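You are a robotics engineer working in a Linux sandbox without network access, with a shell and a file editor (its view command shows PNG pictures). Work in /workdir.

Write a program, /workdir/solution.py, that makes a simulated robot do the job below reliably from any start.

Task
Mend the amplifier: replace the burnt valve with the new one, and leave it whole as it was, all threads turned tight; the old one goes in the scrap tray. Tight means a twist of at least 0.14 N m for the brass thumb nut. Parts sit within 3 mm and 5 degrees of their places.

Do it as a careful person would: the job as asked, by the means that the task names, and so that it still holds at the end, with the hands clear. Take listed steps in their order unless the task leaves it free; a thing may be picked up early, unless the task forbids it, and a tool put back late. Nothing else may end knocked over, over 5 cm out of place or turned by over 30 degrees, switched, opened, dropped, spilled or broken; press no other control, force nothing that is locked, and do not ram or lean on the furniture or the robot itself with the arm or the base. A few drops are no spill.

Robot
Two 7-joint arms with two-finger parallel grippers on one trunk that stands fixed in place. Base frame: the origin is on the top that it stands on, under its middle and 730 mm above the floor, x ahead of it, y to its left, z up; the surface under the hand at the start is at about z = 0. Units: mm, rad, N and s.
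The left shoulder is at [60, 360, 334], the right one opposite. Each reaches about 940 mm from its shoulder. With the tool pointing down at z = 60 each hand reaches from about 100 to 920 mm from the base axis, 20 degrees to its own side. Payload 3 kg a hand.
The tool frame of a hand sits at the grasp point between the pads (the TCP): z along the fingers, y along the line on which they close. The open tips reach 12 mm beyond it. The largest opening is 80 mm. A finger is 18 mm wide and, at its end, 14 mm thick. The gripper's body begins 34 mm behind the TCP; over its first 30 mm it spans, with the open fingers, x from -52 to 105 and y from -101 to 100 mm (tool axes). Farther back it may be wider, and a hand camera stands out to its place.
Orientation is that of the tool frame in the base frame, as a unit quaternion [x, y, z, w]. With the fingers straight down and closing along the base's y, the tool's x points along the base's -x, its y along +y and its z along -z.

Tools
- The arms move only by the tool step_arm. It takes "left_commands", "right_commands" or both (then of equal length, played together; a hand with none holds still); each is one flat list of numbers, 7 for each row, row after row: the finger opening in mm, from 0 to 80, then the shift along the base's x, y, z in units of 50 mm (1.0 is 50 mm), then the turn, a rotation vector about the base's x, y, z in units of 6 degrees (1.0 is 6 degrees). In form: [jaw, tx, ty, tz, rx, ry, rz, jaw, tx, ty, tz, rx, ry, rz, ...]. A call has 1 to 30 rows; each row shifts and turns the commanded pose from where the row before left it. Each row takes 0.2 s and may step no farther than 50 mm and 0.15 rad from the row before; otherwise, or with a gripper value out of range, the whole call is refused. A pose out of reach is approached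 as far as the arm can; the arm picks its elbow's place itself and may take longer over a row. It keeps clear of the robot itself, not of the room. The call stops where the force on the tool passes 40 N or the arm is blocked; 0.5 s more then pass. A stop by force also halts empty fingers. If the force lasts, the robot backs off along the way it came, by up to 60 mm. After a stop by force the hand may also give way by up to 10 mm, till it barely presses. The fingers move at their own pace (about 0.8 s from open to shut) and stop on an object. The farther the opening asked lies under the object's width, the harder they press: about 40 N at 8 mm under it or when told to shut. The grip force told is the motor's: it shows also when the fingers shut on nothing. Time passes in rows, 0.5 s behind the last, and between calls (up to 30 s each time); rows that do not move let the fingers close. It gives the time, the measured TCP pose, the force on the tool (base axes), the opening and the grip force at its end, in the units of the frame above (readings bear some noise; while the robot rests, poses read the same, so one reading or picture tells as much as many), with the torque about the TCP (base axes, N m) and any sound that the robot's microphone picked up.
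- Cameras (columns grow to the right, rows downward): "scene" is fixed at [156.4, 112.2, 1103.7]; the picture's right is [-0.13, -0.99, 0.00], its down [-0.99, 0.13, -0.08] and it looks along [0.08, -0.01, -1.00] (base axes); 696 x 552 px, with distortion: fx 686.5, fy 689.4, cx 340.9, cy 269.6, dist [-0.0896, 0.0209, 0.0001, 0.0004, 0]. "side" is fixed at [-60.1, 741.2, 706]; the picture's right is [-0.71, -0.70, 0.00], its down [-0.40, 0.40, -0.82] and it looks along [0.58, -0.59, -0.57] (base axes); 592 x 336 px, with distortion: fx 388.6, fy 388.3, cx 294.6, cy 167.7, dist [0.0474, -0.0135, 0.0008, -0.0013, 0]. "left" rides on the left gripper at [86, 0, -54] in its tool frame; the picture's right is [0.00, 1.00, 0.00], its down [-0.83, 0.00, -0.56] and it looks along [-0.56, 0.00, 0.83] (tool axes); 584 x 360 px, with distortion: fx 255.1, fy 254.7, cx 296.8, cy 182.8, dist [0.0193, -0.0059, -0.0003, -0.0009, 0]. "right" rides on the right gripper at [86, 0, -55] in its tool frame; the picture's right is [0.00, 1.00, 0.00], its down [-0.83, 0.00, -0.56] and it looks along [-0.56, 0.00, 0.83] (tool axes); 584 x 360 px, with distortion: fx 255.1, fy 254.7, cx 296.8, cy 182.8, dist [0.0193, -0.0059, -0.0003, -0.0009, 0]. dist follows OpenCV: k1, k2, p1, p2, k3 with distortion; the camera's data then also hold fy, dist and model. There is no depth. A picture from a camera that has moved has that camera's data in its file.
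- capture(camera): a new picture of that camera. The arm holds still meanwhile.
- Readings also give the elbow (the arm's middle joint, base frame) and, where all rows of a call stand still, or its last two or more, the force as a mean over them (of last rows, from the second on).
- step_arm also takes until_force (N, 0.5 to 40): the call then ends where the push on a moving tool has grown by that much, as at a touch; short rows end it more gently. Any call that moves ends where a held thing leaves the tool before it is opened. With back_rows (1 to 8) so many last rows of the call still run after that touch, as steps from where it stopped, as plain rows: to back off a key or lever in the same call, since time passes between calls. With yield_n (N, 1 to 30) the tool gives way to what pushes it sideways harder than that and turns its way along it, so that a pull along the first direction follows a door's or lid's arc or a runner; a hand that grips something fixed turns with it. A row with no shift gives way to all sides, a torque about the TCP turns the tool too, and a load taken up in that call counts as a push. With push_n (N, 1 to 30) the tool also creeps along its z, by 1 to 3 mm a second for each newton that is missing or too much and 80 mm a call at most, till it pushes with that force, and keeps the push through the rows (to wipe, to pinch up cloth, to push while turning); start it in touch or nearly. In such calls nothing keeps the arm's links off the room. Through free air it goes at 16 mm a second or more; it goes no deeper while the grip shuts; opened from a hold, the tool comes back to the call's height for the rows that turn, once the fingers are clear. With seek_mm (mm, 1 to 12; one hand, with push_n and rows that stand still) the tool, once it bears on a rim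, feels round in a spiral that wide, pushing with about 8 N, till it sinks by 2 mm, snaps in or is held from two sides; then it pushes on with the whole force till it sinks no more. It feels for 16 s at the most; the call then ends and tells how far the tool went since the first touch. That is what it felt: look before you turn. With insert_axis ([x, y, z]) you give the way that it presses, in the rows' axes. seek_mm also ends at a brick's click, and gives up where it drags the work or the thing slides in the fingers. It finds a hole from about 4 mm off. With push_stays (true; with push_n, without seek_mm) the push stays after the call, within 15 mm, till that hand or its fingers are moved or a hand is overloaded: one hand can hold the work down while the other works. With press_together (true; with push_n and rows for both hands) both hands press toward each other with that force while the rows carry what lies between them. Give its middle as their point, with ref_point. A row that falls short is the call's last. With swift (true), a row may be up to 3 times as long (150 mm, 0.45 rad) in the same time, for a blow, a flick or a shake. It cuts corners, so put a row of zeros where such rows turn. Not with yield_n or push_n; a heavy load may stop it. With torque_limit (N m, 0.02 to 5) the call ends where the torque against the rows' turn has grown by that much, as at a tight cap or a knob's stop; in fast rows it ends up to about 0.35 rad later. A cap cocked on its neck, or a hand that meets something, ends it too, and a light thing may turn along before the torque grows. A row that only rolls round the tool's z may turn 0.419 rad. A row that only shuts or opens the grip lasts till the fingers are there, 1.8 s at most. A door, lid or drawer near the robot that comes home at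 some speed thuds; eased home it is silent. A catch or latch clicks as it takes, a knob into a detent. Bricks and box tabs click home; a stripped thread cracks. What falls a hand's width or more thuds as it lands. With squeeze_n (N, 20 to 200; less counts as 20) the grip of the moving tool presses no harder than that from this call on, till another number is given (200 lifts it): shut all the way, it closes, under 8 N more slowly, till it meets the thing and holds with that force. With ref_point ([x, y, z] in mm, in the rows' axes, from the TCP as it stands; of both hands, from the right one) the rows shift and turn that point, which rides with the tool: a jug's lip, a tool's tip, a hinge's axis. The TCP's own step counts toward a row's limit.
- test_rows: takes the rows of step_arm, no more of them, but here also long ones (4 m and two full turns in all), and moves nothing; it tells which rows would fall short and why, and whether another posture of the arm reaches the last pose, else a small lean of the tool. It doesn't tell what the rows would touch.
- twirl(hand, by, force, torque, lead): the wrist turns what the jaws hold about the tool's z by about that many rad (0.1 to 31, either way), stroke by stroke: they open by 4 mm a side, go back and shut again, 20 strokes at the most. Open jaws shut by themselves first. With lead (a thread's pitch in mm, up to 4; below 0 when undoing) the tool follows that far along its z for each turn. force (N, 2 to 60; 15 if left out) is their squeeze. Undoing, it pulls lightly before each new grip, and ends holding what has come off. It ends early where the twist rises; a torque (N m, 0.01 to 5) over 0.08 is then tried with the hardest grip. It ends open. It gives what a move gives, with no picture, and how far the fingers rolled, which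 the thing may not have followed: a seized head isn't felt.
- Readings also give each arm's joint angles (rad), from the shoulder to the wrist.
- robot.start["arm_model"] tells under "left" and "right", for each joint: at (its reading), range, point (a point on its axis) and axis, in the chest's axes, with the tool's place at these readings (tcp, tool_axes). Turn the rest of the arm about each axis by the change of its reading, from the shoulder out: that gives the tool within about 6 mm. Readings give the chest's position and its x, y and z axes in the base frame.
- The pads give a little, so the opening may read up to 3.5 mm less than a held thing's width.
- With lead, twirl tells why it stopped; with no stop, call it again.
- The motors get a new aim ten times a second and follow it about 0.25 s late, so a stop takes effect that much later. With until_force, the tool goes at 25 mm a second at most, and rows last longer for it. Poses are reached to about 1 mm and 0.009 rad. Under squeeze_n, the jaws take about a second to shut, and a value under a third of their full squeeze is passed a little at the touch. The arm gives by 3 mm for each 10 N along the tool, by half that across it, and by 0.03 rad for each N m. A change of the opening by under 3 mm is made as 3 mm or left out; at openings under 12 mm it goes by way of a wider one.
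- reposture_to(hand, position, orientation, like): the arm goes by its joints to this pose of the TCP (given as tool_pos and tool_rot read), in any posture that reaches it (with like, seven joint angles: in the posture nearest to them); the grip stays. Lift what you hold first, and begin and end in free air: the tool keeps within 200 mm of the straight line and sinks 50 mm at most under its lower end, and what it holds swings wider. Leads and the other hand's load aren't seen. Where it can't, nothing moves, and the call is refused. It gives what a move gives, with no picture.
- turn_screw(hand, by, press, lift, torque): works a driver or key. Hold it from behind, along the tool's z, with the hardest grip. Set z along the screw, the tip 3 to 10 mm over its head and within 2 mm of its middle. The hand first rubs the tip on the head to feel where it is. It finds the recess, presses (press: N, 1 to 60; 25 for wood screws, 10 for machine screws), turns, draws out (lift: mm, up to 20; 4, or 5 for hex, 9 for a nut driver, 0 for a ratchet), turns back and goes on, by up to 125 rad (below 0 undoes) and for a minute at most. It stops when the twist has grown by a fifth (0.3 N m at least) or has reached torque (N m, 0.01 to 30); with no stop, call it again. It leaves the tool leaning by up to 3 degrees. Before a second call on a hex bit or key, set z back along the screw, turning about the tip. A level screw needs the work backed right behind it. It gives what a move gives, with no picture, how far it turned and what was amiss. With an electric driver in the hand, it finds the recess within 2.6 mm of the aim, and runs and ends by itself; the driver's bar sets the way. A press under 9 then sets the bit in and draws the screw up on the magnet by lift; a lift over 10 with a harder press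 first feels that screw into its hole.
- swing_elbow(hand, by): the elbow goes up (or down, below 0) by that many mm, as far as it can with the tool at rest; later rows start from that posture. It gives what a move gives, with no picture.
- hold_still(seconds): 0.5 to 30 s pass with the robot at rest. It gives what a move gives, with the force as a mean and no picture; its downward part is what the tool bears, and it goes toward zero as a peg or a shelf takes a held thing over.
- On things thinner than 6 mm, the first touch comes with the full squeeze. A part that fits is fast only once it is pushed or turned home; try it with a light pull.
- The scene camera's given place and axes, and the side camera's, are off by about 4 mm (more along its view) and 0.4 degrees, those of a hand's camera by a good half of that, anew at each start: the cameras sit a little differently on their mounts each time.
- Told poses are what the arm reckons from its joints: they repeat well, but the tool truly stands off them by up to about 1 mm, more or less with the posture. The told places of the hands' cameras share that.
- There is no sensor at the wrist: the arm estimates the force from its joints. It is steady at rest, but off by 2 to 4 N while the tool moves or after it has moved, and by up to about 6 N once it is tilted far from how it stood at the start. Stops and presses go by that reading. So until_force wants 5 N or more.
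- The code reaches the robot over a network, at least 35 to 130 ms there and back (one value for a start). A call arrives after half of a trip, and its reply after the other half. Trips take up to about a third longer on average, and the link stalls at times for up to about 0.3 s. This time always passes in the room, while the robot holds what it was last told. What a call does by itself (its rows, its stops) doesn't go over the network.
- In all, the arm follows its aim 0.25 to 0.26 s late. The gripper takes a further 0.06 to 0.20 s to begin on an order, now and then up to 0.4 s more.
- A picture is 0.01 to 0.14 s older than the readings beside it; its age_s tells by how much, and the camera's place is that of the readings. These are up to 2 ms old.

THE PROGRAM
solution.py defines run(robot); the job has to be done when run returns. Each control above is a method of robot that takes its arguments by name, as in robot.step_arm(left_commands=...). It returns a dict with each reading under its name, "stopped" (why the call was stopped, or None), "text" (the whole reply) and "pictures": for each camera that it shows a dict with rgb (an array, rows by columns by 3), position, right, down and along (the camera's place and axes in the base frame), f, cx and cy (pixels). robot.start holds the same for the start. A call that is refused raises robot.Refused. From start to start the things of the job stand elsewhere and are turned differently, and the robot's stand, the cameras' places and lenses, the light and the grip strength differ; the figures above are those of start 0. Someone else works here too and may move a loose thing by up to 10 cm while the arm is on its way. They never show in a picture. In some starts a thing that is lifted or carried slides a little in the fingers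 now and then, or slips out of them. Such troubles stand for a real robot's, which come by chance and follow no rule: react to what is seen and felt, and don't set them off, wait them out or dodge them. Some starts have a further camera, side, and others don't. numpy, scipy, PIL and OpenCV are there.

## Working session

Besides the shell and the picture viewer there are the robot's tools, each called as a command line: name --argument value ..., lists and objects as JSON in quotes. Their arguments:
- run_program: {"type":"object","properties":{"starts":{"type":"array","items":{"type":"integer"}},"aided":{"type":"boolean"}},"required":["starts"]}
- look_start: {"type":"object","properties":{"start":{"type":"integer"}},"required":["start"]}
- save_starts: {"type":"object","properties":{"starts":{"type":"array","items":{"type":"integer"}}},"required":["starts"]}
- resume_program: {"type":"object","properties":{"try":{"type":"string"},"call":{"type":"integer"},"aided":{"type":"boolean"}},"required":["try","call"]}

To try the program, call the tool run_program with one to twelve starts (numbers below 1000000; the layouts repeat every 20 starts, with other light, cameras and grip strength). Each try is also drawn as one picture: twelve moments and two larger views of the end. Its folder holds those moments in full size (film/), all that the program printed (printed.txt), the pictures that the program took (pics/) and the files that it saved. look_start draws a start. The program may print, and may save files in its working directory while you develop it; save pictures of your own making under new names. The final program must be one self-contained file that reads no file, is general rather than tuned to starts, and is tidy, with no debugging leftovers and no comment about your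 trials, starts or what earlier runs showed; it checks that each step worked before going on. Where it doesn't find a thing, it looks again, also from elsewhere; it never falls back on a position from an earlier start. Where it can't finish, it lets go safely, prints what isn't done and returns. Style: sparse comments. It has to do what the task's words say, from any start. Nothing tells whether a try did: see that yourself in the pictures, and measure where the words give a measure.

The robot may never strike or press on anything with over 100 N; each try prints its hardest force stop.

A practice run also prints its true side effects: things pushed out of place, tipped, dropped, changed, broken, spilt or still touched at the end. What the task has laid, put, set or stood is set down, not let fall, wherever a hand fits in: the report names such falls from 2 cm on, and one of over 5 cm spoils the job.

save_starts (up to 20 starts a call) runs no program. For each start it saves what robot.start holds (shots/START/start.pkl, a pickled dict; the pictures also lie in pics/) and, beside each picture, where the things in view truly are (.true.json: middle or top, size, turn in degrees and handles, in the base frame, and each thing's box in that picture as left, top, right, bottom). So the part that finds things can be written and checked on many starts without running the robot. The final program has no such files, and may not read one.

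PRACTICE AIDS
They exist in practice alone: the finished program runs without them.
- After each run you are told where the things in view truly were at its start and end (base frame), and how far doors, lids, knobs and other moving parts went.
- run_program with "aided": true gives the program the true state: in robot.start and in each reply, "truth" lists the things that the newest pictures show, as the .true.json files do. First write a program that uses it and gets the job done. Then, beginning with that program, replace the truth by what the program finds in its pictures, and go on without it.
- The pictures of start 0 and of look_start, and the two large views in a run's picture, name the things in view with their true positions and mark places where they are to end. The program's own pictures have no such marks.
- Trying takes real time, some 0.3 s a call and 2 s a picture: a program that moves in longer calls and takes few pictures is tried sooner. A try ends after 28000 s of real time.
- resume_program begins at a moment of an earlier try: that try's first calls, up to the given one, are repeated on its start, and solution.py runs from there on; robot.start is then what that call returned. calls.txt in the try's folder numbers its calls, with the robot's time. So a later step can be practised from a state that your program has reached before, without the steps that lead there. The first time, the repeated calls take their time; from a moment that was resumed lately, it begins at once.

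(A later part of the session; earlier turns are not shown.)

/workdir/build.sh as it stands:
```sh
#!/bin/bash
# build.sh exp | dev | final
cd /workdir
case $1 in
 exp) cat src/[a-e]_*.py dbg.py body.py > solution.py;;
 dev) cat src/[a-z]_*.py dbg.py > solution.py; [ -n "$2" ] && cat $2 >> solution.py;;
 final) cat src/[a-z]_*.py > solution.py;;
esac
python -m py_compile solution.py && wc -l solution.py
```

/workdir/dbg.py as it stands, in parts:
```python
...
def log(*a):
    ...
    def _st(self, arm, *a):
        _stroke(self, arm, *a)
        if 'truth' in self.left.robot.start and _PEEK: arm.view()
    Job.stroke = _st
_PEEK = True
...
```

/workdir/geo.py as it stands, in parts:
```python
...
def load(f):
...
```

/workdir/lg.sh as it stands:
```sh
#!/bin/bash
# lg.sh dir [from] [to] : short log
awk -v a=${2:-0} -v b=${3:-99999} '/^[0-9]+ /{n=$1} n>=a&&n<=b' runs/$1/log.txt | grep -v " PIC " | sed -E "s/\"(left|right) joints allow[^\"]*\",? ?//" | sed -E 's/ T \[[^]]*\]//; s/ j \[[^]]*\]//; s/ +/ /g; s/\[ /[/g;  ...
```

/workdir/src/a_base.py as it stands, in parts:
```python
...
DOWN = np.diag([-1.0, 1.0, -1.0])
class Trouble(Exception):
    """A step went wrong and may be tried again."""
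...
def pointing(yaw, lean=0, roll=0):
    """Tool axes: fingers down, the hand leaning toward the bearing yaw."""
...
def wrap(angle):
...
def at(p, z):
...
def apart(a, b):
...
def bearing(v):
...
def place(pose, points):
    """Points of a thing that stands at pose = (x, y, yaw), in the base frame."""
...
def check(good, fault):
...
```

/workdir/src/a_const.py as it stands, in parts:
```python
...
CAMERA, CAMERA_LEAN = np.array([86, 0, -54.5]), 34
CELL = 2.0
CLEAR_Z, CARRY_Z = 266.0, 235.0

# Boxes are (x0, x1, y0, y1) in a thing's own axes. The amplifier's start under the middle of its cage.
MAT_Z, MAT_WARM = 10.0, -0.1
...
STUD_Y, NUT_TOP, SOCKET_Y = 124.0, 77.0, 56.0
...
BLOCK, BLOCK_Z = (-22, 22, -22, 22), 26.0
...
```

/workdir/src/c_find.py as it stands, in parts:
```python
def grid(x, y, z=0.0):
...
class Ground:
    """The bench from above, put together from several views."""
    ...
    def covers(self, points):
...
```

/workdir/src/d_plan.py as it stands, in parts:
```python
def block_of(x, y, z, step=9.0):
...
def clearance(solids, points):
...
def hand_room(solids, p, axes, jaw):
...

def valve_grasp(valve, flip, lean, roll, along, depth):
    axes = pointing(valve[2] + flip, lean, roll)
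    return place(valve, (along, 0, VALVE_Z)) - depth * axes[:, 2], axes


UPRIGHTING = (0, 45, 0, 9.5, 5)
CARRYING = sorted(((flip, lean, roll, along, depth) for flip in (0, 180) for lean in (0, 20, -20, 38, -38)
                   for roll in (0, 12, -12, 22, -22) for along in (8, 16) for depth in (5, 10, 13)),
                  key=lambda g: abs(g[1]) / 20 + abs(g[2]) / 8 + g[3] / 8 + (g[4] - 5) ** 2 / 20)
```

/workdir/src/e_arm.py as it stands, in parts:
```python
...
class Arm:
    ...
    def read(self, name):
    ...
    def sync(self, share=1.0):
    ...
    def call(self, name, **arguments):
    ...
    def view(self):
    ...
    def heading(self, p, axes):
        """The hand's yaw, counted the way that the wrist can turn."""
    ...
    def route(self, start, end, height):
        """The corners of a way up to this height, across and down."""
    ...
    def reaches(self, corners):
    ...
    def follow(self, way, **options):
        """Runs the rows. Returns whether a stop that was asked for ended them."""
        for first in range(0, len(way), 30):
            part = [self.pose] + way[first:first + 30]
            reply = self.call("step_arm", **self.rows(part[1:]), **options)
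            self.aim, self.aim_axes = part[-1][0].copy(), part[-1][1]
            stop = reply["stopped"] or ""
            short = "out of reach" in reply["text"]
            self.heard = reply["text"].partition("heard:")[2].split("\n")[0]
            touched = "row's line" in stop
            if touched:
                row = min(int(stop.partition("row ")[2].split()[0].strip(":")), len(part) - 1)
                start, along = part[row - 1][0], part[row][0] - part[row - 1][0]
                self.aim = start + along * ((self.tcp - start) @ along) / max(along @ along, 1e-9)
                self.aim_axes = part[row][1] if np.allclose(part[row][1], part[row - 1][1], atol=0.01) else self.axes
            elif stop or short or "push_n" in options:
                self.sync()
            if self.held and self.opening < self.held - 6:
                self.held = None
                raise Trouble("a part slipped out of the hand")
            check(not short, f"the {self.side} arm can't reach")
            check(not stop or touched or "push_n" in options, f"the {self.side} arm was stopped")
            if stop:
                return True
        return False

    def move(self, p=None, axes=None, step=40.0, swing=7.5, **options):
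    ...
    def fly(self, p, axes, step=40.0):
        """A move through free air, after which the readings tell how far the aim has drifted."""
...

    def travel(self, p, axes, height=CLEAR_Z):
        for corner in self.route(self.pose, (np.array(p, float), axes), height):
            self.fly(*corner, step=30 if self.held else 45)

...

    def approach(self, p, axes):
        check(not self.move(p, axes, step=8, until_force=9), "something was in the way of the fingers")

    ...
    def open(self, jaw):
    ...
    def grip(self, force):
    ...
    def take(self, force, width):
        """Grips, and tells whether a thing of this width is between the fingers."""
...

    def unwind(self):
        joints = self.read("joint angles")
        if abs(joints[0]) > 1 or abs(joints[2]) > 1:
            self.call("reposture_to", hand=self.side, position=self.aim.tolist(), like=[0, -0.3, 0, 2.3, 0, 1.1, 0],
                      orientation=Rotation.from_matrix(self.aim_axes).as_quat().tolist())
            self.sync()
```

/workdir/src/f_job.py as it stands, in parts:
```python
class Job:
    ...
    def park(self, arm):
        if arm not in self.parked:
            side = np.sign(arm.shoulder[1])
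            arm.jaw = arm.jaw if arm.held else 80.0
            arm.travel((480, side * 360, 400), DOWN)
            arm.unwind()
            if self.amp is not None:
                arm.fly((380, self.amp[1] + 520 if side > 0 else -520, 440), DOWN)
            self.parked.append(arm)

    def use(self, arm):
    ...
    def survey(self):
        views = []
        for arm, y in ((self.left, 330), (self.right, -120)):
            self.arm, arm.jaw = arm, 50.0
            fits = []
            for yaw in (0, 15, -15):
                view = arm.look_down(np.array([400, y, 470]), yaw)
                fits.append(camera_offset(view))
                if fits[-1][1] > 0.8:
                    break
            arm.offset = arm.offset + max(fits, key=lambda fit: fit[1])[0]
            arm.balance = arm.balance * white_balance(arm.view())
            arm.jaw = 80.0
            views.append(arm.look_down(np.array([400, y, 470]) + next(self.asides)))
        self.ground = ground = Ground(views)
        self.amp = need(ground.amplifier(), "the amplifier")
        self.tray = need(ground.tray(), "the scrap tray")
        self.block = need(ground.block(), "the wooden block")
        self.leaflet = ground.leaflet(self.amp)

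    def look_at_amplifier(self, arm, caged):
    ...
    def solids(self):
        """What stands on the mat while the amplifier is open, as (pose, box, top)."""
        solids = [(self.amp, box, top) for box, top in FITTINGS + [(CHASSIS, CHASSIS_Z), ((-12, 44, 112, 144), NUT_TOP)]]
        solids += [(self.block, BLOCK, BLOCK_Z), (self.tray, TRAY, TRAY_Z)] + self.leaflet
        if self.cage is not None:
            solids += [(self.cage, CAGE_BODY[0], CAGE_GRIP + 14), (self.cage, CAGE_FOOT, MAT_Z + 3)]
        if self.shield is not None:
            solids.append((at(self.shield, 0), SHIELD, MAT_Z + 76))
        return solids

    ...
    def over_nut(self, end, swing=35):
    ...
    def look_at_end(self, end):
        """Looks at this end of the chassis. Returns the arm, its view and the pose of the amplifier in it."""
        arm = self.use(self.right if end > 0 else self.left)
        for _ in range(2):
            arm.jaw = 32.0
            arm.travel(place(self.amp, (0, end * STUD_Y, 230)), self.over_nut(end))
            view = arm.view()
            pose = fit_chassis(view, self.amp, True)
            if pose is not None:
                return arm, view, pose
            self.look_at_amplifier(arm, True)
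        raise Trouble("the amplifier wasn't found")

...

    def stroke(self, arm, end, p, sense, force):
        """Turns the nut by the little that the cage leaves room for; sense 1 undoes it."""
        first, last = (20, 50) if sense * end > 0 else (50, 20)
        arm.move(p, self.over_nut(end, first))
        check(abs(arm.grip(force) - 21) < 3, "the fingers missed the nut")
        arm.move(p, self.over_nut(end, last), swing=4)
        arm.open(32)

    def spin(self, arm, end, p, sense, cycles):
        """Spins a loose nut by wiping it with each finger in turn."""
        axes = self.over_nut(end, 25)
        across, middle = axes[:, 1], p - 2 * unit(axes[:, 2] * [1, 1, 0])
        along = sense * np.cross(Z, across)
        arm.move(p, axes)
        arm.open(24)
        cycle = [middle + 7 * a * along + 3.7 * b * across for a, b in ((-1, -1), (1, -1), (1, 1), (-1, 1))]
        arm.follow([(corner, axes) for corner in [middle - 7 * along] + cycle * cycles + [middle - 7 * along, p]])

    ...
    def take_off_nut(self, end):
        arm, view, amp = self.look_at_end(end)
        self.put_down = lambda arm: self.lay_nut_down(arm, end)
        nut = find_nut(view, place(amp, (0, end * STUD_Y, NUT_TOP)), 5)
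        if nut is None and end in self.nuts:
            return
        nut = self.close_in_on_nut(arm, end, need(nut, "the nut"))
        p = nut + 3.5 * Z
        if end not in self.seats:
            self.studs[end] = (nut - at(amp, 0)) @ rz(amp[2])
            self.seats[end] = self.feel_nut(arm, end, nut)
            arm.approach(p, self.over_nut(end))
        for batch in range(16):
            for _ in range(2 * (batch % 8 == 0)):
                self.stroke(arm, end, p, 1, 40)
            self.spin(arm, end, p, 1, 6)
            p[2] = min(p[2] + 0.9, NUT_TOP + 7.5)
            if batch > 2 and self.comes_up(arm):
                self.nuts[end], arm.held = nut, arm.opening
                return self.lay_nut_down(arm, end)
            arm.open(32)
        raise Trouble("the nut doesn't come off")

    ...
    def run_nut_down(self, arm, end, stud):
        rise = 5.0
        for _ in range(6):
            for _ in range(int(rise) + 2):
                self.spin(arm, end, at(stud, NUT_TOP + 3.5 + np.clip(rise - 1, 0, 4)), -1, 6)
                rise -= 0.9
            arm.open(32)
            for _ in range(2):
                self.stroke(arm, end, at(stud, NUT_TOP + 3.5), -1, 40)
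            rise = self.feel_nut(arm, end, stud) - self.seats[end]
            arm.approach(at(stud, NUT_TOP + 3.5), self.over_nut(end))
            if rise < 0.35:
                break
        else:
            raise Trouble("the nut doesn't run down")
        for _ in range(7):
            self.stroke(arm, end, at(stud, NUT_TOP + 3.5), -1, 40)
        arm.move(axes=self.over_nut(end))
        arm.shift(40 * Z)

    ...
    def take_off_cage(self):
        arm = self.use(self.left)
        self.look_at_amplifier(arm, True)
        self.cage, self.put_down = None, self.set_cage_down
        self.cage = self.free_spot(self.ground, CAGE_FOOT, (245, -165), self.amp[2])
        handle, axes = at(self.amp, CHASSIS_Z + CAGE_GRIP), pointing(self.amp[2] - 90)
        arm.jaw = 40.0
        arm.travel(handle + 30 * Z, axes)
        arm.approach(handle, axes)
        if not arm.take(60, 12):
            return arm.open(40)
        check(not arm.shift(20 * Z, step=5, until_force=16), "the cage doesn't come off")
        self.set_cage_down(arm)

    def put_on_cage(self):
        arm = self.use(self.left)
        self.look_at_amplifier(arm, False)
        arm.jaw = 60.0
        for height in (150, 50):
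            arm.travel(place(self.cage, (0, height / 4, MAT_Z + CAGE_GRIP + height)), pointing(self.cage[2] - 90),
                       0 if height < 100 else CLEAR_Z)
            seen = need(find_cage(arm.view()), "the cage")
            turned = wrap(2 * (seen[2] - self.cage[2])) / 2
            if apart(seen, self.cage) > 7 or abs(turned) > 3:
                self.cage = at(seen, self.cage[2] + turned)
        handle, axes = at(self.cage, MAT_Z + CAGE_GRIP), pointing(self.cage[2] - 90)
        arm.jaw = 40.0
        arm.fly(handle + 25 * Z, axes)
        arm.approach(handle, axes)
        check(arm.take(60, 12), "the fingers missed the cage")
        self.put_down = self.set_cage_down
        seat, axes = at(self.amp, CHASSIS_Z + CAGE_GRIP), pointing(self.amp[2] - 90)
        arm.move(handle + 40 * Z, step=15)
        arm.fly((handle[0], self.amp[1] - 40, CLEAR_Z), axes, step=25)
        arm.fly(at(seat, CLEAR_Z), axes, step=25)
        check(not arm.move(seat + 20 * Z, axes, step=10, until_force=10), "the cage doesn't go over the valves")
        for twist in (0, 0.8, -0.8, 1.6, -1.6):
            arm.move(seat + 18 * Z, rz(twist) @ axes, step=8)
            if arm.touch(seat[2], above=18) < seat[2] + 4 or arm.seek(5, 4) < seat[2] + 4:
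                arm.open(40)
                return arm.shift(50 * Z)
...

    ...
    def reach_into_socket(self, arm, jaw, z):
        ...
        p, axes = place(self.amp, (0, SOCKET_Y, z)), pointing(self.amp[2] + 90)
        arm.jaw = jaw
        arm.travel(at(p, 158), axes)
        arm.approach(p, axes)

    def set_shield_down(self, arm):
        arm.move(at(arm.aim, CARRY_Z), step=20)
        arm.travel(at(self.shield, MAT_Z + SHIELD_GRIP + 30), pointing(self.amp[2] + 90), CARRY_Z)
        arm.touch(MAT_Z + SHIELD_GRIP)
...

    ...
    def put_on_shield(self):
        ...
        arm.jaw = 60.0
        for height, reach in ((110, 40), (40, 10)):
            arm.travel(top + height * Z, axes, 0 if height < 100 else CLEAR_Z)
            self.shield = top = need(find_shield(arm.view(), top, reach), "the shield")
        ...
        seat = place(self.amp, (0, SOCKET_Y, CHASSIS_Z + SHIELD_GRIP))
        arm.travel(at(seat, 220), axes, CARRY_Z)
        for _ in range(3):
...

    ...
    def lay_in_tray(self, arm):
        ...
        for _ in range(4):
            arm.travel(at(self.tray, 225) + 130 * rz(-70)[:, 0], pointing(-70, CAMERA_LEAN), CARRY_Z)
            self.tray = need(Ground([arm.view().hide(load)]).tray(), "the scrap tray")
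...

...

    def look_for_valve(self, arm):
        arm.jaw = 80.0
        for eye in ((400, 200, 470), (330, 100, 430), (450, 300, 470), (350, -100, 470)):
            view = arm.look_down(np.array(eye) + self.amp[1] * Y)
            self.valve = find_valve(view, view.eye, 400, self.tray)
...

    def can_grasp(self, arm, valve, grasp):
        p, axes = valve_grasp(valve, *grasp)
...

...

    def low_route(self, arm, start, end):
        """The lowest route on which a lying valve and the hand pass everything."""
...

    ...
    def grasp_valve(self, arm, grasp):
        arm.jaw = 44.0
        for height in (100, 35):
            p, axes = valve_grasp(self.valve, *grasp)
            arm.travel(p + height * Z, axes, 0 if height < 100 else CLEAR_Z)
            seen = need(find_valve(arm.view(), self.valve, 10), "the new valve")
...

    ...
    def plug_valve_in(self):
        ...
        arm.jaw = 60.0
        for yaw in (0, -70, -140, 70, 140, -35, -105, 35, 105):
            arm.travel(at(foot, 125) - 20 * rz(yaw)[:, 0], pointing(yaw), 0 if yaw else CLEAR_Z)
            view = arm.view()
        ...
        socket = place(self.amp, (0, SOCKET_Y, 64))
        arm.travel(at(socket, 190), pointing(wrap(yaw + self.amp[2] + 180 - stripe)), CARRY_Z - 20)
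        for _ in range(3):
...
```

```bash
cd /workdir && cat > ed.py <<'E'
def sub(f,a,b,n=1):
    s=open(f).read()
    assert s.count(a)>=1,(f,a)
    if n==1: assert s.count(a)==1,(f,a,s.count(a))
    open(f,'w').write(s.replace(a,b))
def cut(f,a,z,b):
    s=open(f).read(); assert s.count(a)==1,(a,s.count(a)); i=s.index(a); j=s.index(z,i)
    open(f,'w').write(s[:i]+b+s[j:])
A,B,C,D,E,F,K='src/a_base.py','src/b_view.py','src/c_find.py','src/d_plan.py','src/e_arm.py','src/f_job.py','src/a_const.py'
E
python - <<'E'
from ed import *
cut(E,"    def travel(","    def approach",'''    def travel(self, p, axes, jaw=None, height=CLEAR_Z):
        """Goes up to this height, sets the jaws there, and goes across and down."""
        step = 30 if self.held else 45
        if self.aim[2] < height - 2:
            self.fly(at(self.aim, height), self.aim_axes, step)
        if jaw and not self.held:
            self.jaw = float(jaw)
        for corner in self.route(self.pose, (np.array(p, float), axes), height):
            self.fly(*corner, step)

    def look_down(self, eye, yaw=0, jaw=80):
        axes = pointing(yaw, CAMERA_LEAN)
        self.travel(eye - axes @ CAMERA, axes, jaw)
        return self.view()

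''')
sub(E,"if self.held and self.opening < self.held - 6:",'if self.held and ("left the tool" in stop or self.opening < self.held - 6):')
s=open(E).read(); s=s[:s.index("    def unwind")]+'''    def wound(self, limit):
        return abs(self.read("joint angles")[2]) > limit

    def unwind(self):
        """Goes to a roomy place and brings the elbow back over the arm's line there."""
        self.travel(at(self.shoulder + 420 * X, 400), DOWN, 80)
        if self.wound(0.2):
            self.call("reposture_to", hand=self.side, position=self.aim.tolist(), like=[0, -0.3, 0, 2.3, 0, 1.1, 0],
                      orientation=Rotation.from_matrix(self.aim_axes).as_quat().tolist())
            self.sync()


'''; open(E,'w').write(s)
cut(F,"            side = np.sign(arm.shoulder[1])","            self.parked.append",'''            arm.unwind()
            if self.amp is not None:
                arm.fly((350, self.amp[1] + 540, 440) if arm is self.left else (380, -520, 440), DOWN)
''')
sub(F,"            self.arm, arm.jaw = arm, 50.0\n            fits = []\n","            self.arm, fits = arm, []\n")
sub(F,"arm.look_down(np.array([400, y, 470]), yaw)","arm.look_down(np.array([400, y, 470]), yaw, 50)")
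sub(F,"            arm.jaw = 80.0\n            views","            views")
sub(F,"            arm.jaw = 80.0\n            view = arm.look_down","            view = arm.look_down")
sub(F,"            arm.jaw = 32.0\n            arm.travel(place(self.amp, (0, end * STUD_Y, 230)), self.over_nut(end))","            arm.travel(place(self.amp, (0, end * STUD_Y, 230)), self.over_nut(end), 32)")
sub(F,"        arm.jaw = 40.0\n        arm.travel(handle + 30 * Z, axes)","        arm.travel(handle + 30 * Z, axes, 40)")
sub(F,"        arm.jaw = 60.0\n        for height in (150, 50):","        for height in (150, 50):")
sub(F,"pointing(self.cage[2] - 90),\n                       0 if","pointing(self.cage[2] - 90), 60,\n                       0 if")
sub(F,"        arm.jaw = jaw\n        arm.travel(at(p, 158), axes)","        arm.travel(at(p, 158), axes, jaw)")
sub(F,"90), CARRY_Z)","90), height=CARRY_Z)")
sub(F,"        arm.jaw = 60.0\n        for height, reach in ((110, 40), (40, 10)):\n            arm.travel(top + height * Z, axes, 0","        for height, reach in ((110, 40), (40, 10)):\n            arm.travel(top + height * Z, axes, 60, 0")
sub(F,"axes, CARRY_Z)","axes, height=CARRY_Z)")
sub(F,"CAMERA_LEAN), CARRY_Z)","CAMERA_LEAN), height=CARRY_Z)")
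sub(F,"        arm.jaw = 80.0\n        for eye","        for eye")
sub(F,"        arm.jaw = 44.0\n        for height in (100, 35):\n            p, axes = valve_grasp(self.valve, *grasp)\n            arm.travel(p + height * Z, axes, 0","        for height in (100, 35):\n            p, axes = valve_grasp(self.valve, *grasp)\n            arm.travel(p + height * Z, axes, 44, 0")
sub(F,"        arm.jaw = 60.0\n        for yaw in (0, -70","        for yaw in (0, -70")
sub(F,"pointing(yaw), 0 if yaw else CLEAR_Z)","pointing(yaw), 60, 0 if yaw else CLEAR_Z)")
sub(F,"        arm.jaw = 44.0\n        arm.travel(at(foot, 115), pointing(yaw), 0)","        arm.travel(at(foot, 115), pointing(yaw), 44, 0)")
sub(F,", CARRY_Z - 20)",", height=CARRY_Z - 20)",0)
# valve planning
cut(D,"CARRYING = sorted","\n\n\n",'CARRYING = list(itertools.product((0, 180), (0, 20, -20, 38, -38), (0, 12, -12, 22, -22), (8, 16), (5, 10, 13)))')
cut(F,"    def can_grasp(","    def low_route",'''    def strain(self, arm, valve, grasp):
        """How awkward this grasp of the lying valve is; inf where there's no room for it."""
        p, axes = valve_grasp(valve, *grasp)
        _, lean, roll, along, depth = grasp
        wrist = apart(p - 210 * axes[:, 2], arm.shoulder)
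        turned = abs(arm.heading(p, axes) - bearing(p - arm.shoulder))
        if not 275 < wrist < 770 or turned > 150 or hand_room(self.solids(), p, axes, 44) < 4:
            return np.inf
        return abs(lean) / 20 + abs(roll) / 8 + along / 8 + (depth - 5) ** 2 / 20 + max(0, 335 - wrist) / 5 + turned / 150

    def can_upright(self, valve):
        return abs(wrap(valve[2] + 10)) < 65 and self.strain(self.left, valve, UPRIGHTING) < 8

    def plan_carry(self):
        """An arm, a grasp and a better place for the valve, from which it can be stood up."""
        solids, spots = self.solids(), []
        for p in place(self.block, grid(np.arange(-130, 60, 15), np.arange(-30, 130, 15)).reshape(-1, 3)):
            for yaw in (0, -30, 30, -60):
                outline = place(at(p, yaw), block_of((-52, 52), (-32, 32), (MAT_Z, MAT_Z)))
                if clearance(solids, outline) > 0 and self.ground.covers(outline) and self.can_upright(at(p, yaw)):
                    spots.append(at(p, yaw))
        ways = list(itertools.product((self.left, self.right), CARRYING))
        for arm, grasp in cheapest(ways, lambda way: self.strain(way[0], self.valve, way[1]), 24):
            start = valve_grasp(self.valve, *grasp)
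            there = arm.route(arm.pose, start, CLEAR_Z)
            if arm.reaches(there):
                for spot in cheapest(spots, lambda spot: self.strain(arm, spot, grasp) + apart(spot, self.valve) / 100
                                     + apart(spot, place(self.block, (13, 90, 0))) / 50 + abs(spot[2]) / 25, 18)[::6]:
                    if arm.reaches(there + self.low_route(arm, start, valve_grasp(spot, *grasp))):
                        return arm, grasp, spot
        raise Trouble("no hand gets at the new valve")

''')
sub(D,"def valve_grasp(",'''def cheapest(choices, cost, count):
    costs = np.array([cost(choice) for choice in choices])
    return [choices[k] for k in np.argsort(costs)[:count] if np.isfinite(costs[k])]


def valve_grasp(''')
sub(F,"    def look_for_valve(self, arm):\n","    def look_for_valve(self, arm):\n        if arm.wound(0.6):\n            arm.unwind()\n")
sub(F,"        arm = self.use(self.left)\n        self.look_at_amplifier(arm, False)\n        foot","        arm = self.use(self.left)\n        if arm.wound(0.6):\n            arm.unwind()\n        self.look_at_amplifier(arm, False)\n        foot")
# nuts
cut(F,"    def stroke(","    def spin",'''    def stroke(self, arm, end, p, sense):
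        """Turns the nut by the little that the cage leaves room for; sense 1 undoes it. Returns the twist that it bore."""
        first, last = (20, 50) if sense * end > 0 else (50, 20)
        arm.move(p, self.over_nut(end, first))
        check(abs(arm.grip(HARD) - 21) < 3, "the fingers missed the nut")
        arm.move(p, self.over_nut(end, last), swing=4)
        twist = arm.read("torque")[2]
        arm.open(32)
        return sense * (arm.read("torque")[2] - twist)

''')
sub(F,"self.stroke(arm, end, p, 1, 40)","self.stroke(arm, end, p, 1)")
cut(F,"        for _ in range(7):\n            self.stroke","        arm.move(axes=self.over_nut(end))",'''        twists = []
        while len(twists) < 6 or np.mean(twists[-6:]) < TIGHT + 0.04 and len(twists) < 14:
            twists.append(self.stroke(arm, end, at(stud, NUT_TOP + 3.5), -1))
        check(np.mean(twists[-10:]) > TIGHT - 0.04, "the nut doesn't get tight")
''')
sub(F,"NUT_TOP + 3.5), -1, 40)","NUT_TOP + 3.5), -1)")
sub(F,"arm.take(60, 12)","arm.take(HARD, 12)",0)
sub(K,"CELL = 2.0\n","CELL = 2.0\nHARD, TIGHT = 60, 0.14\n")
sub('dbg.py',"        _stroke(self, arm, *a)\n        if 'truth' in self.left.robot.start and _PEEK: arm.view()\n","        r = _stroke(self, arm, *a); log('   = stroke %.2f' % r)\n        if 'truth' in self.left.robot.start and _PEEK: arm.view()\n        return r\n")
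E
./build.sh dev; grep -n "arm.jaw =" src/f_job.py
cat > t.py <<'E'
from dev import *
import time
class R:
    start={f'{s}_{k}':v for s in('left','right') for k,v in (('tool_pos',[400,300,300]),('tool_rot',[0,1,0,0]),('opening',80))}
    Refused=KeyError
    @staticmethod
    def test_rows(**k): return {'text':'every row is in reach'}
P={0:(389,397,-123),1:(261,184,-173),2:(353,257,-56),3:(390,294,89),4:(268,166,-68),5:(255,154,155),6:(262,155,53),7:(386,324,-87),8:(358,267,-133),9:(338,370,54),10:(373,374,-60),11:(337,367,105),12:(253,147,-111),13:(297,283,60),14:(356,353,150),15:(432,372,-25),16:(392,295,93),17:(410,442,84),18:(376,413,-143),19:(341,285,145)}
for k,v in P.items():
    src={125:0,25:3,75:5}[125 if k in(0,9,17,18) else 25 if k in (3,6,8) else 75]
    d,arms,g,*_=pickle.load(open(f'runs/032_start{src}/state06.pkl','rb'))
    job=Job(R); job.__dict__.update(d); job.ground=Ground.__new__(Ground); job.ground.__dict__.update(g); job.valve=np.array(v,float)
    t=time.time()
    if job.can_upright(job.valve): print(k,'upright'); continue
    try:
        arm,gr,spot=job.plan_carry(); print(k,arm.side,gr,spot.round(),round(job.strain(arm,job.valve,gr),1),round(job.strain(arm,spot,gr),1),round(time.time()-t,1))
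    except Trouble as e: print(k,e)
E
python t.py
```

```text
1316 solution.py
108:        arm.jaw = 0.0
185:            arm.jaw = 28.0
274:        arm.jaw = 40.0
0 left (180, 0, -12, 8, 13) [341. 479. -30.] 14.8 18.5 1.4
1 right (180, 0, 0, 8, 5) [311. 339.   0.] 1.4 1.7 1.4
2 right (0, -20, -12, 8, 10) [311. 339.   0.] 5.6 5.2 1.2
3 right (0, 0, -12, 8, 13) [311. 306.   0.] 5.9 6.2 1.1
4 right (180, 0, -12, 8, 10) [311. 339.   0.] 4.0 4.5 1.2
5 right (0, 0, 0, 16, 5) [311. 339.   0.] 2.6 2.5 1.4
6 right (0, 0, -12, 8, 10) [311. 291.   0.] 3.9 4.2 1.6
7 left (0, 0, 12, 8, 13) [431. 414.   0.] 16.4 5.8 1.2
8 right (180, 0, 0, 8, 5) [311. 321.   0.] 1.1 1.7 1.1
9 right (0, -20, 0, 8, 5) [296. 389.   0.] 2.1 2.5 1.0
10 right (180, -20, 0, 8, 5) [296. 339.   0.] 2.4 2.7 1.1
11 right (0, -20, 0, 8, 5) [401. 384.  30.] 2.2 2.2 1.1
12 right (180, 0, -12, 8, 10) [311. 339.   0.] 3.8 4.5 1.1
13 right (0, 20, 0, 8, 5) [296. 339.   0.] 2.1 2.5 1.0
14 left (180, 20, 0, 8, 5) [371. 429. -60.] 2.2 8.7 1.0
15 left (0, 0, -12, 8, 13) [431. 414.   0.] 5.9 5.8 1.1
16 left (180, 20, 12, 8, 10) [371. 429. -60.] 8.5 5.4 1.2
17 left (0, 0, 0, 8, 5) [431. 464.   0.] 1.5 1.1 1.1
18 left (180, 20, 0, 16, 5) [341. 464. -60.] 3.2 11.6 0.9
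19 right (0, 0, 0, 8, 5) [311. 354.   0.] 1.5 1.5 1.1
```

```bash
cd /workdir && python - <<'E'
from ed import *
cut(F,"        solids, spots = self.solids(), []","        raise Trouble(\"no hand gets",'''        solids, spots, best = self.solids(), [], place(self.block, (10, 90, 0))
        for p, yaw in itertools.product(place(self.block, grid(np.arange(-130, 60, 20), np.arange(-30, 130, 20)).reshape(-1, 3)),
                                        (0, -30, 30, -60)):
            outline = place(at(p, yaw), block_of((-52, 52), (-32, 32), (MAT_Z, MAT_Z)))
            if clearance(solids, outline) > 0 and self.ground.covers(outline) and self.can_upright(at(p, yaw)):
                spots.append(at(p, yaw))
        ways = list(itertools.product((self.left, self.right), CARRYING))
        plans = [(cost + more, arm, grasp, spot)
                 for cost, (arm, grasp) in cheapest(ways, lambda way: self.strain(way[0], self.valve, way[1]), 20)
                 for more, spot in cheapest(spots, lambda spot: self.strain(arm, spot, grasp) + apart(spot, self.valve) / 100
                                            + apart(spot, best) / 50 + abs(spot[2]) / 25, 12)[::4]]
        for _, arm, grasp, spot in sorted(plans, key=lambda plan: plan[0]):
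            start, end = valve_grasp(self.valve, *grasp), valve_grasp(spot, *grasp)
            if arm.reaches(arm.route(arm.pose, start, CLEAR_Z) + self.low_route(arm, start, end)):
                return arm, grasp, spot
''')
sub(D,"return [choices[k] for k","return [(costs[k], choices[k]) for k")
sub(D,"(5, 10, 13)))","(5, 10, 14.5)))")
sub(F,"(self.block, BLOCK, BLOCK_Z), (self.tray","(self.block, BLOCK, BLOCK_Z - 3), (self.tray")
E
python t.py; ./build.sh dev
```

```text
0 left (0, 0, 0, 8, 14.5) [436. 464.   0.] 8.2 5.6 1.5
1 right (180, 0, 0, 8, 5) [336. 354.   0.] 1.4 1.7 1.5
2 right (0, -20, -12, 8, 10) [336. 334.   0.] 5.6 5.2 1.2
3 left (0, 38, 0, 8, 10) [436. 366.   0.] 4.8 4.2 2.2
4 right (180, 0, -12, 8, 10) [336. 354.   0.] 4.0 4.5 2.2
5 right (0, 0, 0, 16, 5) [336. 334.   0.] 2.6 2.4 1.3
6 right (0, 0, -12, 8, 10) [336. 306.   0.] 3.9 4.2 1.3
7 left (0, 0, 0, 8, 14.5) [436. 414.   0.] 7.2 5.6 1.9
8 right (180, 0, 0, 8, 5) [356. 346.   0.] 1.1 1.8 1.6
9 upright
10 left (0, 20, 0, 8, 5) [436. 414.   0.] 2.4 2.1 2.0
11 right (0, -20, 0, 8, 5) [336. 374.   0.] 2.2 2.5 1.4
12 right (180, 0, -12, 8, 10) [336. 354.   0.] 3.8 4.5 2.2
13 right (0, 20, 0, 8, 5) [296. 334.   0.] 2.1 2.5 1.8
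14 right (0, -20, 0, 8, 5) [336. 374.   0.] 2.5 2.5 1.2
15 left (0, 0, -12, 8, 10) [436. 414.   0.] 3.9 3.8 2.5
16 left (0, 0, 0, 16, 14.5) [436. 414.   0.] 7.2 6.6 1.9
17 left (0, 0, 0, 8, 5) [436. 464.   0.] 1.5 1.1 2.1
18 left (180, 20, 0, 16, 5) [416. 484. -30.] 3.2 3.9 1.0
19 right (0, 0, 0, 8, 5) [336. 354.   0.] 1.5 1.5 1.3
1316 solution.py
```

run_program --starts '[0,2,4,5,7,9,11,18]' --aided true

```text
start 0: the program ran to its end; ended at 890 s after 562 calls; force stops 0; side effects: none; picture: runs/035_start0/film.png
truly, at the start (base frame, mm): valve cage middle [352.0, 125.0, 117.0], turned -90.0 degrees; new valve middle [389.0, 397.0, 25.0], turned -123.0 degrees; output valve middle [352.0, 125.0, 93.0], turned -90.0 degrees; rectifier valve middle [352.0, 69.0, 90.0], turned -90.0 degrees; valve shield middle [352.0, 181.0, 98.0], turned -90.0 degrees; brass thumb nut middle [352.0, 249.0, 70.0], turned -90.0 degrees; brass thumb nut middle [352.0, 1.0, 70.0], turned -90.0 degrees; scrap tray top [439.0, -165.0, 14.0], turned -90.0 degrees; leaflet middle [604.0, 125.0, 143.0], turned -90.0 degrees; scrap tray middle [439.0, -165.0, 24.0], turned -90.0 degrees; amplifier chassis middle [385.0, 125.0, 66.0], turned -90.0 degrees
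truly, at the end (base frame, mm): valve cage middle [353.0, 125.0, 117.0], turned -90.0 degrees; new valve middle [353.0, 182.0, 88.0], turned -90.0 degrees; output valve middle [353.0, 125.0, 93.0], turned -90.0 degrees; rectifier valve middle [353.0, 69.0, 90.0], turned -90.0 degrees; valve shield middle [353.0, 181.0, 98.0], turned -90.0 degrees; brass thumb nut middle [353.0, 249.0, 70.0], turned -68.0 degrees; brass thumb nut middle [353.0, 1.0, 70.0], turned -133.0 degrees; burnt valve middle [433.0, -167.0, 28.0], turned -152.0 degrees; scrap tray top [440.0, -165.0, 14.0], turned -90.0 degrees
! 297 ['plug_valve_in'] the new valve doesn't go into its socket

start 2: the program ran to its end; ended at 262 s after 169 calls; force stops 0; side effects: none; picture: runs/035_start2/film.png
truly, at the start (base frame, mm): valve cage middle [352.0, 75.0, 117.0], turned -90.0 degrees; new valve middle [353.0, 257.0, 25.0], turned -56.0 degrees; output valve middle [352.0, 75.0, 93.0], turned -90.0 degrees; rectifier valve middle [352.0, 19.0, 90.0], turned -90.0 degrees; valve shield middle [352.0, 131.0, 98.0], turned -90.0 degrees; brass thumb nut middle [352.0, 199.0, 70.0], turned -90.0 degrees; brass thumb nut middle [352.0, -49.0, 70.0], turned -90.0 degrees; scrap tray top [439.0, -215.0, 14.0], turned -90.0 degrees; leaflet middle [604.0, 75.0, 143.0], turned -90.0 degrees; scrap tray middle [439.0, -215.0, 24.0], turned -90.0 degrees; amplifier chassis middle [385.0, 75.0, 66.0], turned -90.0 degrees
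truly, at the end (base frame, mm): valve cage middle [347.0, 75.0, 132.0], turned -90.0 degrees; new valve middle [353.0, 257.0, 25.0], turned -56.0 degrees; output valve middle [353.0, 75.0, 93.0], turned -90.0 degrees; rectifier valve middle [353.0, 19.0, 90.0], turned -90.0 degrees; valve shield middle [353.0, 131.0, 98.0], turned -90.0 degrees; brass thumb nut middle [384.0, 207.0, 67.0], turned 157.0 degrees; brass thumb nut middle [382.0, -59.0, 67.0], turned -61.0 degrees; burnt valve middle [353.0, 131.0, 87.0], turned -90.0 degrees; scrap tray top [440.0, -215.0, 14.0], turned -90.0 degrees
! 149 ['take_off_cage', 'set_cage_down'] a part slipped out of the hand
! 156 ['take_off_cage', 'approach'] something was in the way of the fingers
! 164 ['take_off_cage', 'approach'] something was in the way of the fingers
Stopped because something was in the way of the fingers. Not done: take off the cage; take off the shield; put the burnt valve in the scrap tray; stand the new valve in the block; plug the new valve in; put on the shield; put on the cage; screw on the right nut; screw on the left nut

start 4: the program ran to its end; ended at 830 s after 542 calls; force stops 0; side effects: none; picture: runs/035_start4/film.png
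truly, at the start (base frame, mm): valve cage middle [352.0, 75.0, 117.0], turned -90.0 degrees; new valve middle [268.0, 166.0, 25.0], turned -68.0 degrees; output valve middle [352.0, 75.0, 93.0], turned -90.0 degrees; rectifier valve middle [352.0, 19.0, 90.0], turned -90.0 degrees; valve shield middle [352.0, 131.0, 98.0], turned -90.0 degrees; brass thumb nut middle [352.0, 199.0, 70.0], turned -90.0 degrees; brass thumb nut middle [352.0, -49.0, 70.0], turned -90.0 degrees; scrap tray top [439.0, -215.0, 14.0], turned -90.0 degrees; leaflet middle [604.0, 75.0, 143.0], turned -90.0 degrees; amplifier chassis middle [385.0, 75.0, 66.0], turned -90.0 degrees; scrap tray middle [439.0, -215.0, 24.0], turned -90.0 degrees
truly, at the end (base frame, mm): valve cage middle [352.0, 75.0, 117.0], turned -90.0 degrees; new valve middle [353.0, 131.0, 88.0], turned -88.0 degrees; output valve middle [353.0, 75.0, 93.0], turned -90.0 degrees; rectifier valve middle [353.0, 19.0, 90.0], turned -90.0 degrees; valve shield middle [353.0, 131.0, 98.0], turned -90.0 degrees; brass thumb nut middle [353.0, 199.0, 70.0], turned -38.0 degrees; brass thumb nut middle [353.0, -49.0, 70.0], turned -19.0 degrees; burnt valve middle [432.0, -213.0, 28.0], turned -153.0 degrees; scrap tray top [439.0, -215.0, 14.0], turned -90.0 degrees

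start 5: the program ran to its end; ended at 445 s after 319 calls; force stops 0; side effects: none; picture: runs/035_start5/film.png
truly, at the start (base frame, mm): valve cage middle [352.0, 75.0, 117.0], turned -90.0 degrees; new valve middle [255.0, 154.0, 25.0], turned 155.0 degrees; output valve middle [352.0, 75.0, 93.0], turned -90.0 degrees; rectifier valve middle [352.0, 19.0, 90.0], turned -90.0 degrees; valve shield middle [352.0, 131.0, 98.0], turned -90.0 degrees; brass thumb nut middle [352.0, 199.0, 70.0], turned -90.0 degrees; brass thumb nut middle [353.0, -49.0, 70.0], turned -90.0 degrees; scrap tray top [440.0, -215.0, 14.0], turned -90.0 degrees; leaflet middle [604.0, 75.0, 143.0], turned -90.0 degrees; amplifier chassis middle [385.0, 75.0, 66.0], turned -90.0 degrees
truly, at the end (base frame, mm): valve cage middle [244.0, -167.0, 67.0], turned -89.0 degrees; new valve middle [292.0, 385.0, 25.0], turned -59.0 degrees; output valve middle [352.0, 75.0, 93.0], turned -90.0 degrees; rectifier valve middle [352.0, 19.0, 90.0], turned -90.0 degrees; valve shield middle [400.0, -110.0, 48.0], turned -90.0 degrees; brass thumb nut middle [382.0, 210.0, 67.0], turned 13.0 degrees; brass thumb nut middle [381.0, -57.0, 67.0], turned -48.0 degrees; burnt valve middle [440.0, -221.0, 28.0], turned -156.0 degrees; scrap tray top [440.0, -215.0, 14.0], turned -90.0 degrees
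! 255 ['stand_valve_up', 'fly'] the left arm can't reach
! 282 ['stand_valve_up', 'fly'] the left arm can't reach
! 310 ['stand_valve_up', 'fly'] the left arm can't reach
Stopped because the left arm can't reach. Not done: stand the new valve in the block; plug the new valve in; put on the shield; put on the cage; screw on the right nut; screw on the left nut

start 7: the program ran to its end; ended at 753 s after 504 calls; force stops 0; side effects: none; picture: runs/035_start7/film.png
truly, at the start (base frame, mm): valve cage middle [352.0, 75.0, 117.0], turned -90.0 degrees; new valve middle [386.0, 324.0, 25.0], turned -87.0 degrees; output valve middle [352.0, 75.0, 93.0], turned -90.0 degrees; rectifier valve middle [352.0, 19.0, 90.0], turned -90.0 degrees; valve shield middle [352.0, 131.0, 98.0], turned -90.0 degrees; brass thumb nut middle [352.0, 199.0, 70.0], turned -90.0 degrees; brass thumb nut middle [352.0, -49.0, 70.0], turned -90.0 degrees; scrap tray top [439.0, -215.0, 14.0], turned -90.0 degrees; leaflet middle [604.0, 75.0, 143.0], turned -90.0 degrees
truly, at the end (base frame, mm): valve cage middle [352.0, 74.0, 117.0], turned -90.0 degrees; new valve middle [352.0, 131.0, 88.0], turned -89.0 degrees; output valve middle [352.0, 75.0, 93.0], turned -90.0 degrees; rectifier valve middle [352.0, 19.0, 90.0], turned -90.0 degrees; valve shield middle [352.0, 131.0, 98.0], turned -90.0 degrees; brass thumb nut middle [352.0, 199.0, 70.0], turned 50.0 degrees; brass thumb nut middle [352.0, -49.0, 70.0], turned -80.0 degrees; burnt valve middle [437.0, -227.0, 28.0], turned -152.0 degrees; scrap tray top [439.0, -215.0, 14.0], turned -90.0 degrees

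start 9: the program ran to its end; ended at 759 s after 511 calls; force stops 0; side effects: none; picture: runs/035_start9/film.png
truly, at the start (base frame, mm): valve cage middle [352.0, 125.0, 117.0], turned -90.0 degrees; new valve middle [338.0, 370.0, 25.0], turned 54.0 degrees; output valve middle [352.0, 125.0, 93.0], turned -90.0 degrees; rectifier valve middle [352.0, 69.0, 90.0], turned -90.0 degrees; valve shield middle [352.0, 181.0, 98.0], turned -90.0 degrees; brass thumb nut middle [352.0, 249.0, 70.0], turned -90.0 degrees; brass thumb nut middle [352.0, 1.0, 70.0], turned -90.0 degrees; scrap tray top [439.0, -165.0, 14.0], turned -90.0 degrees; leaflet middle [604.0, 125.0, 143.0], turned -90.0 degrees; amplifier chassis middle [385.0, 125.0, 66.0], turned -90.0 degrees; blue job board middle [440.0, 125.0, 13.0], turned -90.0 degrees; scrap tray middle [439.0, -165.0, 24.0], turned -90.0 degrees
truly, at the end (base frame, mm): valve cage middle [354.0, 125.0, 117.0], turned -90.0 degrees; new valve middle [353.0, 181.0, 88.0], turned -87.0 degrees; output valve middle [353.0, 125.0, 93.0], turned -90.0 degrees; rectifier valve middle [353.0, 69.0, 90.0], turned -90.0 degrees; valve shield middle [353.0, 181.0, 98.0], turned -90.0 degrees; brass thumb nut middle [353.0, 249.0, 70.0], turned 79.0 degrees; brass thumb nut middle [353.0, 1.0, 70.0], turned 12.0 degrees; burnt valve middle [437.0, -169.0, 28.0], turned -157.0 degrees; scrap tray top [440.0, -165.0, 14.0], turned -90.0 degrees

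start 11: the program ran to its end; ended at 1000 s after 685 calls; force stops 0; side effects: none; picture: runs/035_start11/film.png
truly, at the start (base frame, mm): valve cage middle [352.0, 75.0, 117.0], turned -90.0 degrees; new valve middle [337.0, 367.0, 25.0], turned 105.0 degrees; output valve middle [352.0, 75.0, 93.0], turned -90.0 degrees; rectifier valve middle [352.0, 19.0, 90.0], turned -90.0 degrees; valve shield middle [352.0, 131.0, 98.0], turned -90.0 degrees; brass thumb nut middle [352.0, 199.0, 70.0], turned -90.0 degrees; brass thumb nut middle [352.0, -49.0, 70.0], turned -90.0 degrees; scrap tray top [439.0, -215.0, 14.0], turned -90.0 degrees; scrap tray middle [439.0, -215.0, 24.0], turned -90.0 degrees; leaflet middle [604.0, 75.0, 143.0], turned -90.0 degrees
truly, at the end (base frame, mm): valve cage middle [351.0, 74.0, 117.0], turned -90.0 degrees; new valve middle [352.0, 130.0, 87.0], turned -86.0 degrees; output valve middle [352.0, 74.0, 93.0], turned -90.0 degrees; rectifier valve middle [352.0, 18.0, 90.0], turned -90.0 degrees; valve shield middle [352.0, 130.0, 98.0], turned -90.0 degrees; brass thumb nut middle [352.0, 198.0, 70.0], turned -143.0 degrees; brass thumb nut middle [352.0, -50.0, 70.0], turned -155.0 degrees; burnt valve middle [434.0, -213.0, 28.0], turned -149.0 degrees; scrap tray top [439.0, -215.0, 14.0], turned -90.0 degrees
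! 252 ['stand_valve_up'] a part slipped out of the hand
! 571 ['put_on_nut', 'run_nut_down'] the nut doesn't get tight

start 18: the program ran to its end; ended at 641 s after 420 calls; force stops 0; side effects: none; picture: runs/035_start18/film.png
truly, at the start (base frame, mm): valve cage middle [352.0, 125.0, 117.0], turned -90.0 degrees; new valve middle [376.0, 413.0, 25.0], turned -143.0 degrees; output valve middle [352.0, 125.0, 93.0], turned -90.0 degrees; rectifier valve middle [352.0, 69.0, 90.0], turned -90.0 degrees; valve shield middle [352.0, 181.0, 98.0], turned -90.0 degrees; brass thumb nut middle [352.0, 249.0, 70.0], turned -90.0 degrees; brass thumb nut middle [352.0, 1.0, 70.0], turned -90.0 degrees; scrap tray top [439.0, -165.0, 14.0], turned -90.0 degrees; leaflet middle [604.0, 125.0, 143.0], turned -90.0 degrees
truly, at the end (base frame, mm): valve cage middle [244.0, -137.0, 67.0], turned -90.0 degrees; new valve middle [354.0, 181.0, 87.0], turned -89.0 degrees; output valve middle [354.0, 125.0, 93.0], turned -90.0 degrees; rectifier valve middle [354.0, 69.0, 90.0], turned -90.0 degrees; valve shield middle [400.0, -61.0, 48.0], turned -90.0 degrees; brass thumb nut middle [383.0, 256.0, 67.0], turned -13.0 degrees; brass thumb nut middle [382.0, -8.0, 67.0], turned 68.0 degrees; burnt valve middle [423.0, -162.0, 29.0], turned -165.0 degrees; scrap tray top [440.0, -165.0, 14.0], turned -90.0 degrees
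! 151 ['take_off_nut'] the nut doesn't come off
! 398 ['put_on_shield', 'need'] the shield wasn't found
! 406 ['put_on_shield', 'need'] the shield wasn't found
! 414 ['put_on_shield', 'need'] the shield wasn't found
Stopped because the shield wasn't found. Not done: put on the shield; put on the cage; screw on the right nut; screw on the left nut
```

```bash
cd /workdir && echo S0; W=135 ./lg.sh 035_start0 262 299 | grep "TRUTH\|= find_s\|= find_b\|press_home\|= touch\|fit_ch" | sed "s/{[^}]*}//; s/<-.*//"; echo S2; W=170 ./lg.sh 035_start2 146 154; echo S5; grep -B4 -m1 TROUBLE runs/035_start5/log.txt | cut -c1-330 | sed 's/ F .* j / j /'; echo; for s in 0 4 7 9 11; do grep "= stroke" runs/035_start$s/log.txt | awk '{printf "%s ", $3}'; grep -m1 "'squeeze_n': 60" runs/035_start$s/log.txt | sed 's/.*op//; s/j .*//'; done
```

```text
S0
 TRUTH [('new valve', [352.0, 181.0, 164.0], -89.0, 1)]
 = find_socket [353.23 180.56 64.] 
 = find_base [349.3 177.42 142.44] 
 = find_stripe -180.64 
 = touch 127.1 
271 401.2 l attempt/plug_valve_in/press_home  at [358.8 182.8 127.] F [-5.6 -0.1 24.8] op 26.7 39.8 
272 401.9 l attempt/plug_valve_in/press_home at [358.8 182.7 126.9] F [0.3 -1.6 15.6] op 26.7 40.3 
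273 413.0 l press_home/g/seek  at [356.5 180.6 117.8] F [-3.5 -3.7 2.2] op 26.7 
 TRUTH [('new valve', [351.0, 181.0, 163.0], -88.0, 3)]
 = find_socket [353.31 180.57 64.] 
 = find_base [347.48 177.77 141.76] 
 = find_stripe -179.33 
 = touch 127.0 
282 423.0 l attempt/plug_valve_in/press_home  at [359.6 182.9 126.9] F [-3.7 0.1 26.] op 26.7 39.7 
283 423.8 l attempt/plug_valve_in/press_home at [359.5 182.8 126.7] F [-0.6 -1.8 14.4] op 26.7 39.5 
284 428.4 l press_home/g/seek  at [357.2 181.2 118.6] F [0.9 -1.6 4.1] op 26.7 3
 TRUTH [('new valve', [351.0, 181.0, 164.0], -90.0, 4)]
 = find_socket [353.49 180.83 64.] 
 = find_base [347.31 177.55 141.6] 
 = find_stripe -180.16 
 = touch 126.7 
293 438.1 l attempt/plug_valve_in/press_home  at [360. 183.5 126.7] F [-2.3 1.4 25.3] op 26.7 40.2 
294 438.9 l attempt/plug_valve_in/press_home at [359.7 183.5 126.6] F [1.2 -1.7 14.5] op 26.7 40.3 
295 443.3 l press_home/g/seek  at [357.4 181.2 118.4] F [-0.5 -2.2 2.8] op 26.7 
S2
146 227.0 l attempt/take_off_cage/approach {'until_force': 9} at [353.1 74.6 170.5] F [-1.2 -0.6 1.] op 39.6 0.1 
147 228.2 l take_off_cage/take/grip {'squeeze_n': 60} at [353. 74.7 170.6] F [-1.4 -0.9 1.3] op 12.0 38.1 
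148 229.7 l attempt/take_off_cage {'until_force': 16} at [353.7 75.1 190.5] F [-1.3 0.4 -4.6] op 12.0 38.2 
149 230.8 l attempt/take_off_cage/set_cage_down at [353.2 75.2 238.2] F [-0.3 0.4 -1.] op 0.0 29.4 ['stop 4 : the held thing left the tool; the commanded pose is now the 
!!! TROUBLE ('a part slipped out of the hand',) ['attempt', 'take_off_cage', 'set_cage_down']
150 232.1 l attempt/recover/open at [353.2 75.2 237.9] F [-0.4 0.3 -1.1] op 32.0 0.0 
151 233.1 l attempt/recover at [352.7 75.3 298.7] F [-1.1 -0.1 -1.] op 32.0 0.0 
152 236.3 l look_down/travel/fly at [433.7 74.3 337.4] F [-0.9 -1.1 -1.6] op 80.0 0.0 
 TRUTH [('valve cage', [347.0, 75.0, 132.0], -90.0, 8)]
 = fit_chassis [353.4 74.89 -0.36] <- ['[353.28 74.8 -0.3]']
 = free_spot [244. -166. -0.36] <- []
154 240.0 l take_off_cage/travel/fly at [353.2 74.4 265.8] F [-0.5 -0.2 0.3] op 40.0 0.0 
S5
252 349.2 l stand_valve_up/grasp_valve/approach  {'until_force': 9} at [299.6 374.1  28.8] j [ 0.12  0.29  0.09  2.77 -0.79  0.86 -0.05] 
253 350.6 l grasp_valve/take/grip  {'squeeze_n': 30} at [299.5 374.1  28.8] j [ 0.12  0.29  0.09  2.77 -0.79  0.86 -0.05] 
254 352.2 l attempt/stand_valve_up   at [299.1 374.4  98.8] j [ 0.12  0.    0.14  2.85 -0.62  1.01 -0.24] 
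255 356.7 l attempt/stand_valve_up/fly   at [299.3 375.  117.8] j [ 2.21  1.03 -1.66  3.03  1.16  1.02 -1.4 ] ["left hand out of reach, approached as far as the arm can: row 6 (row 6: the arm would meet the robot's body; s"]
!!! TROUBLE ("the left arm can't reach",) ['attempt', 'stand_valve_up', 'fly', 'check']

0.02 -0.04 0.01 -0.11 0.34 0.26 0.13 0.20 0.18 0.24 0.27 0.18 0.16 0.34 0.34 0.18 0.32 0.25 0.09 0.23  20.8 40.4 
0.04 0.09 0.03 0.04 0.19 0.27 0.22 0.20 0.24 0.29 0.19 0.23 0.21 0.28 0.37 0.21 0.33 0.17 0.22 0.10  20.8 46.4 
0.02 -0.03 -0.02 -0.03 0.34 0.33 0.19 0.15 0.32 0.15 0.12 0.18 0.28 0.29 0.26 0.27 0.27 0.21 0.13 0.21  20.9 44.5 
0.01 -0.02 0.03 -0.01 0.17 0.25 0.22 0.25 0.39 0.26 0.34 0.22 0.38 0.22 0.20 0.11 0.35 0.02 0.16 0.17 0.19 0.18 0.23 0.17  21.0 39.3 
-0.01 -0.01 -0.02 0.01 0.32 0.28 0.12 0.29 0.15 0.32 0.24 0.35 0.35 0.10 0.11 0.02 -0.05 -0.02 0.05 0.08 0.12 -0.01 0.13 0.05 0.11 0.03 0.11 0.23 0.05 0.07 0.15 0.05 0.13 -0.03 0.17 0.17 0.05 0.20 0.14 0.10 0.23 0.10 0.24 0.19  20.8 36.5 
```

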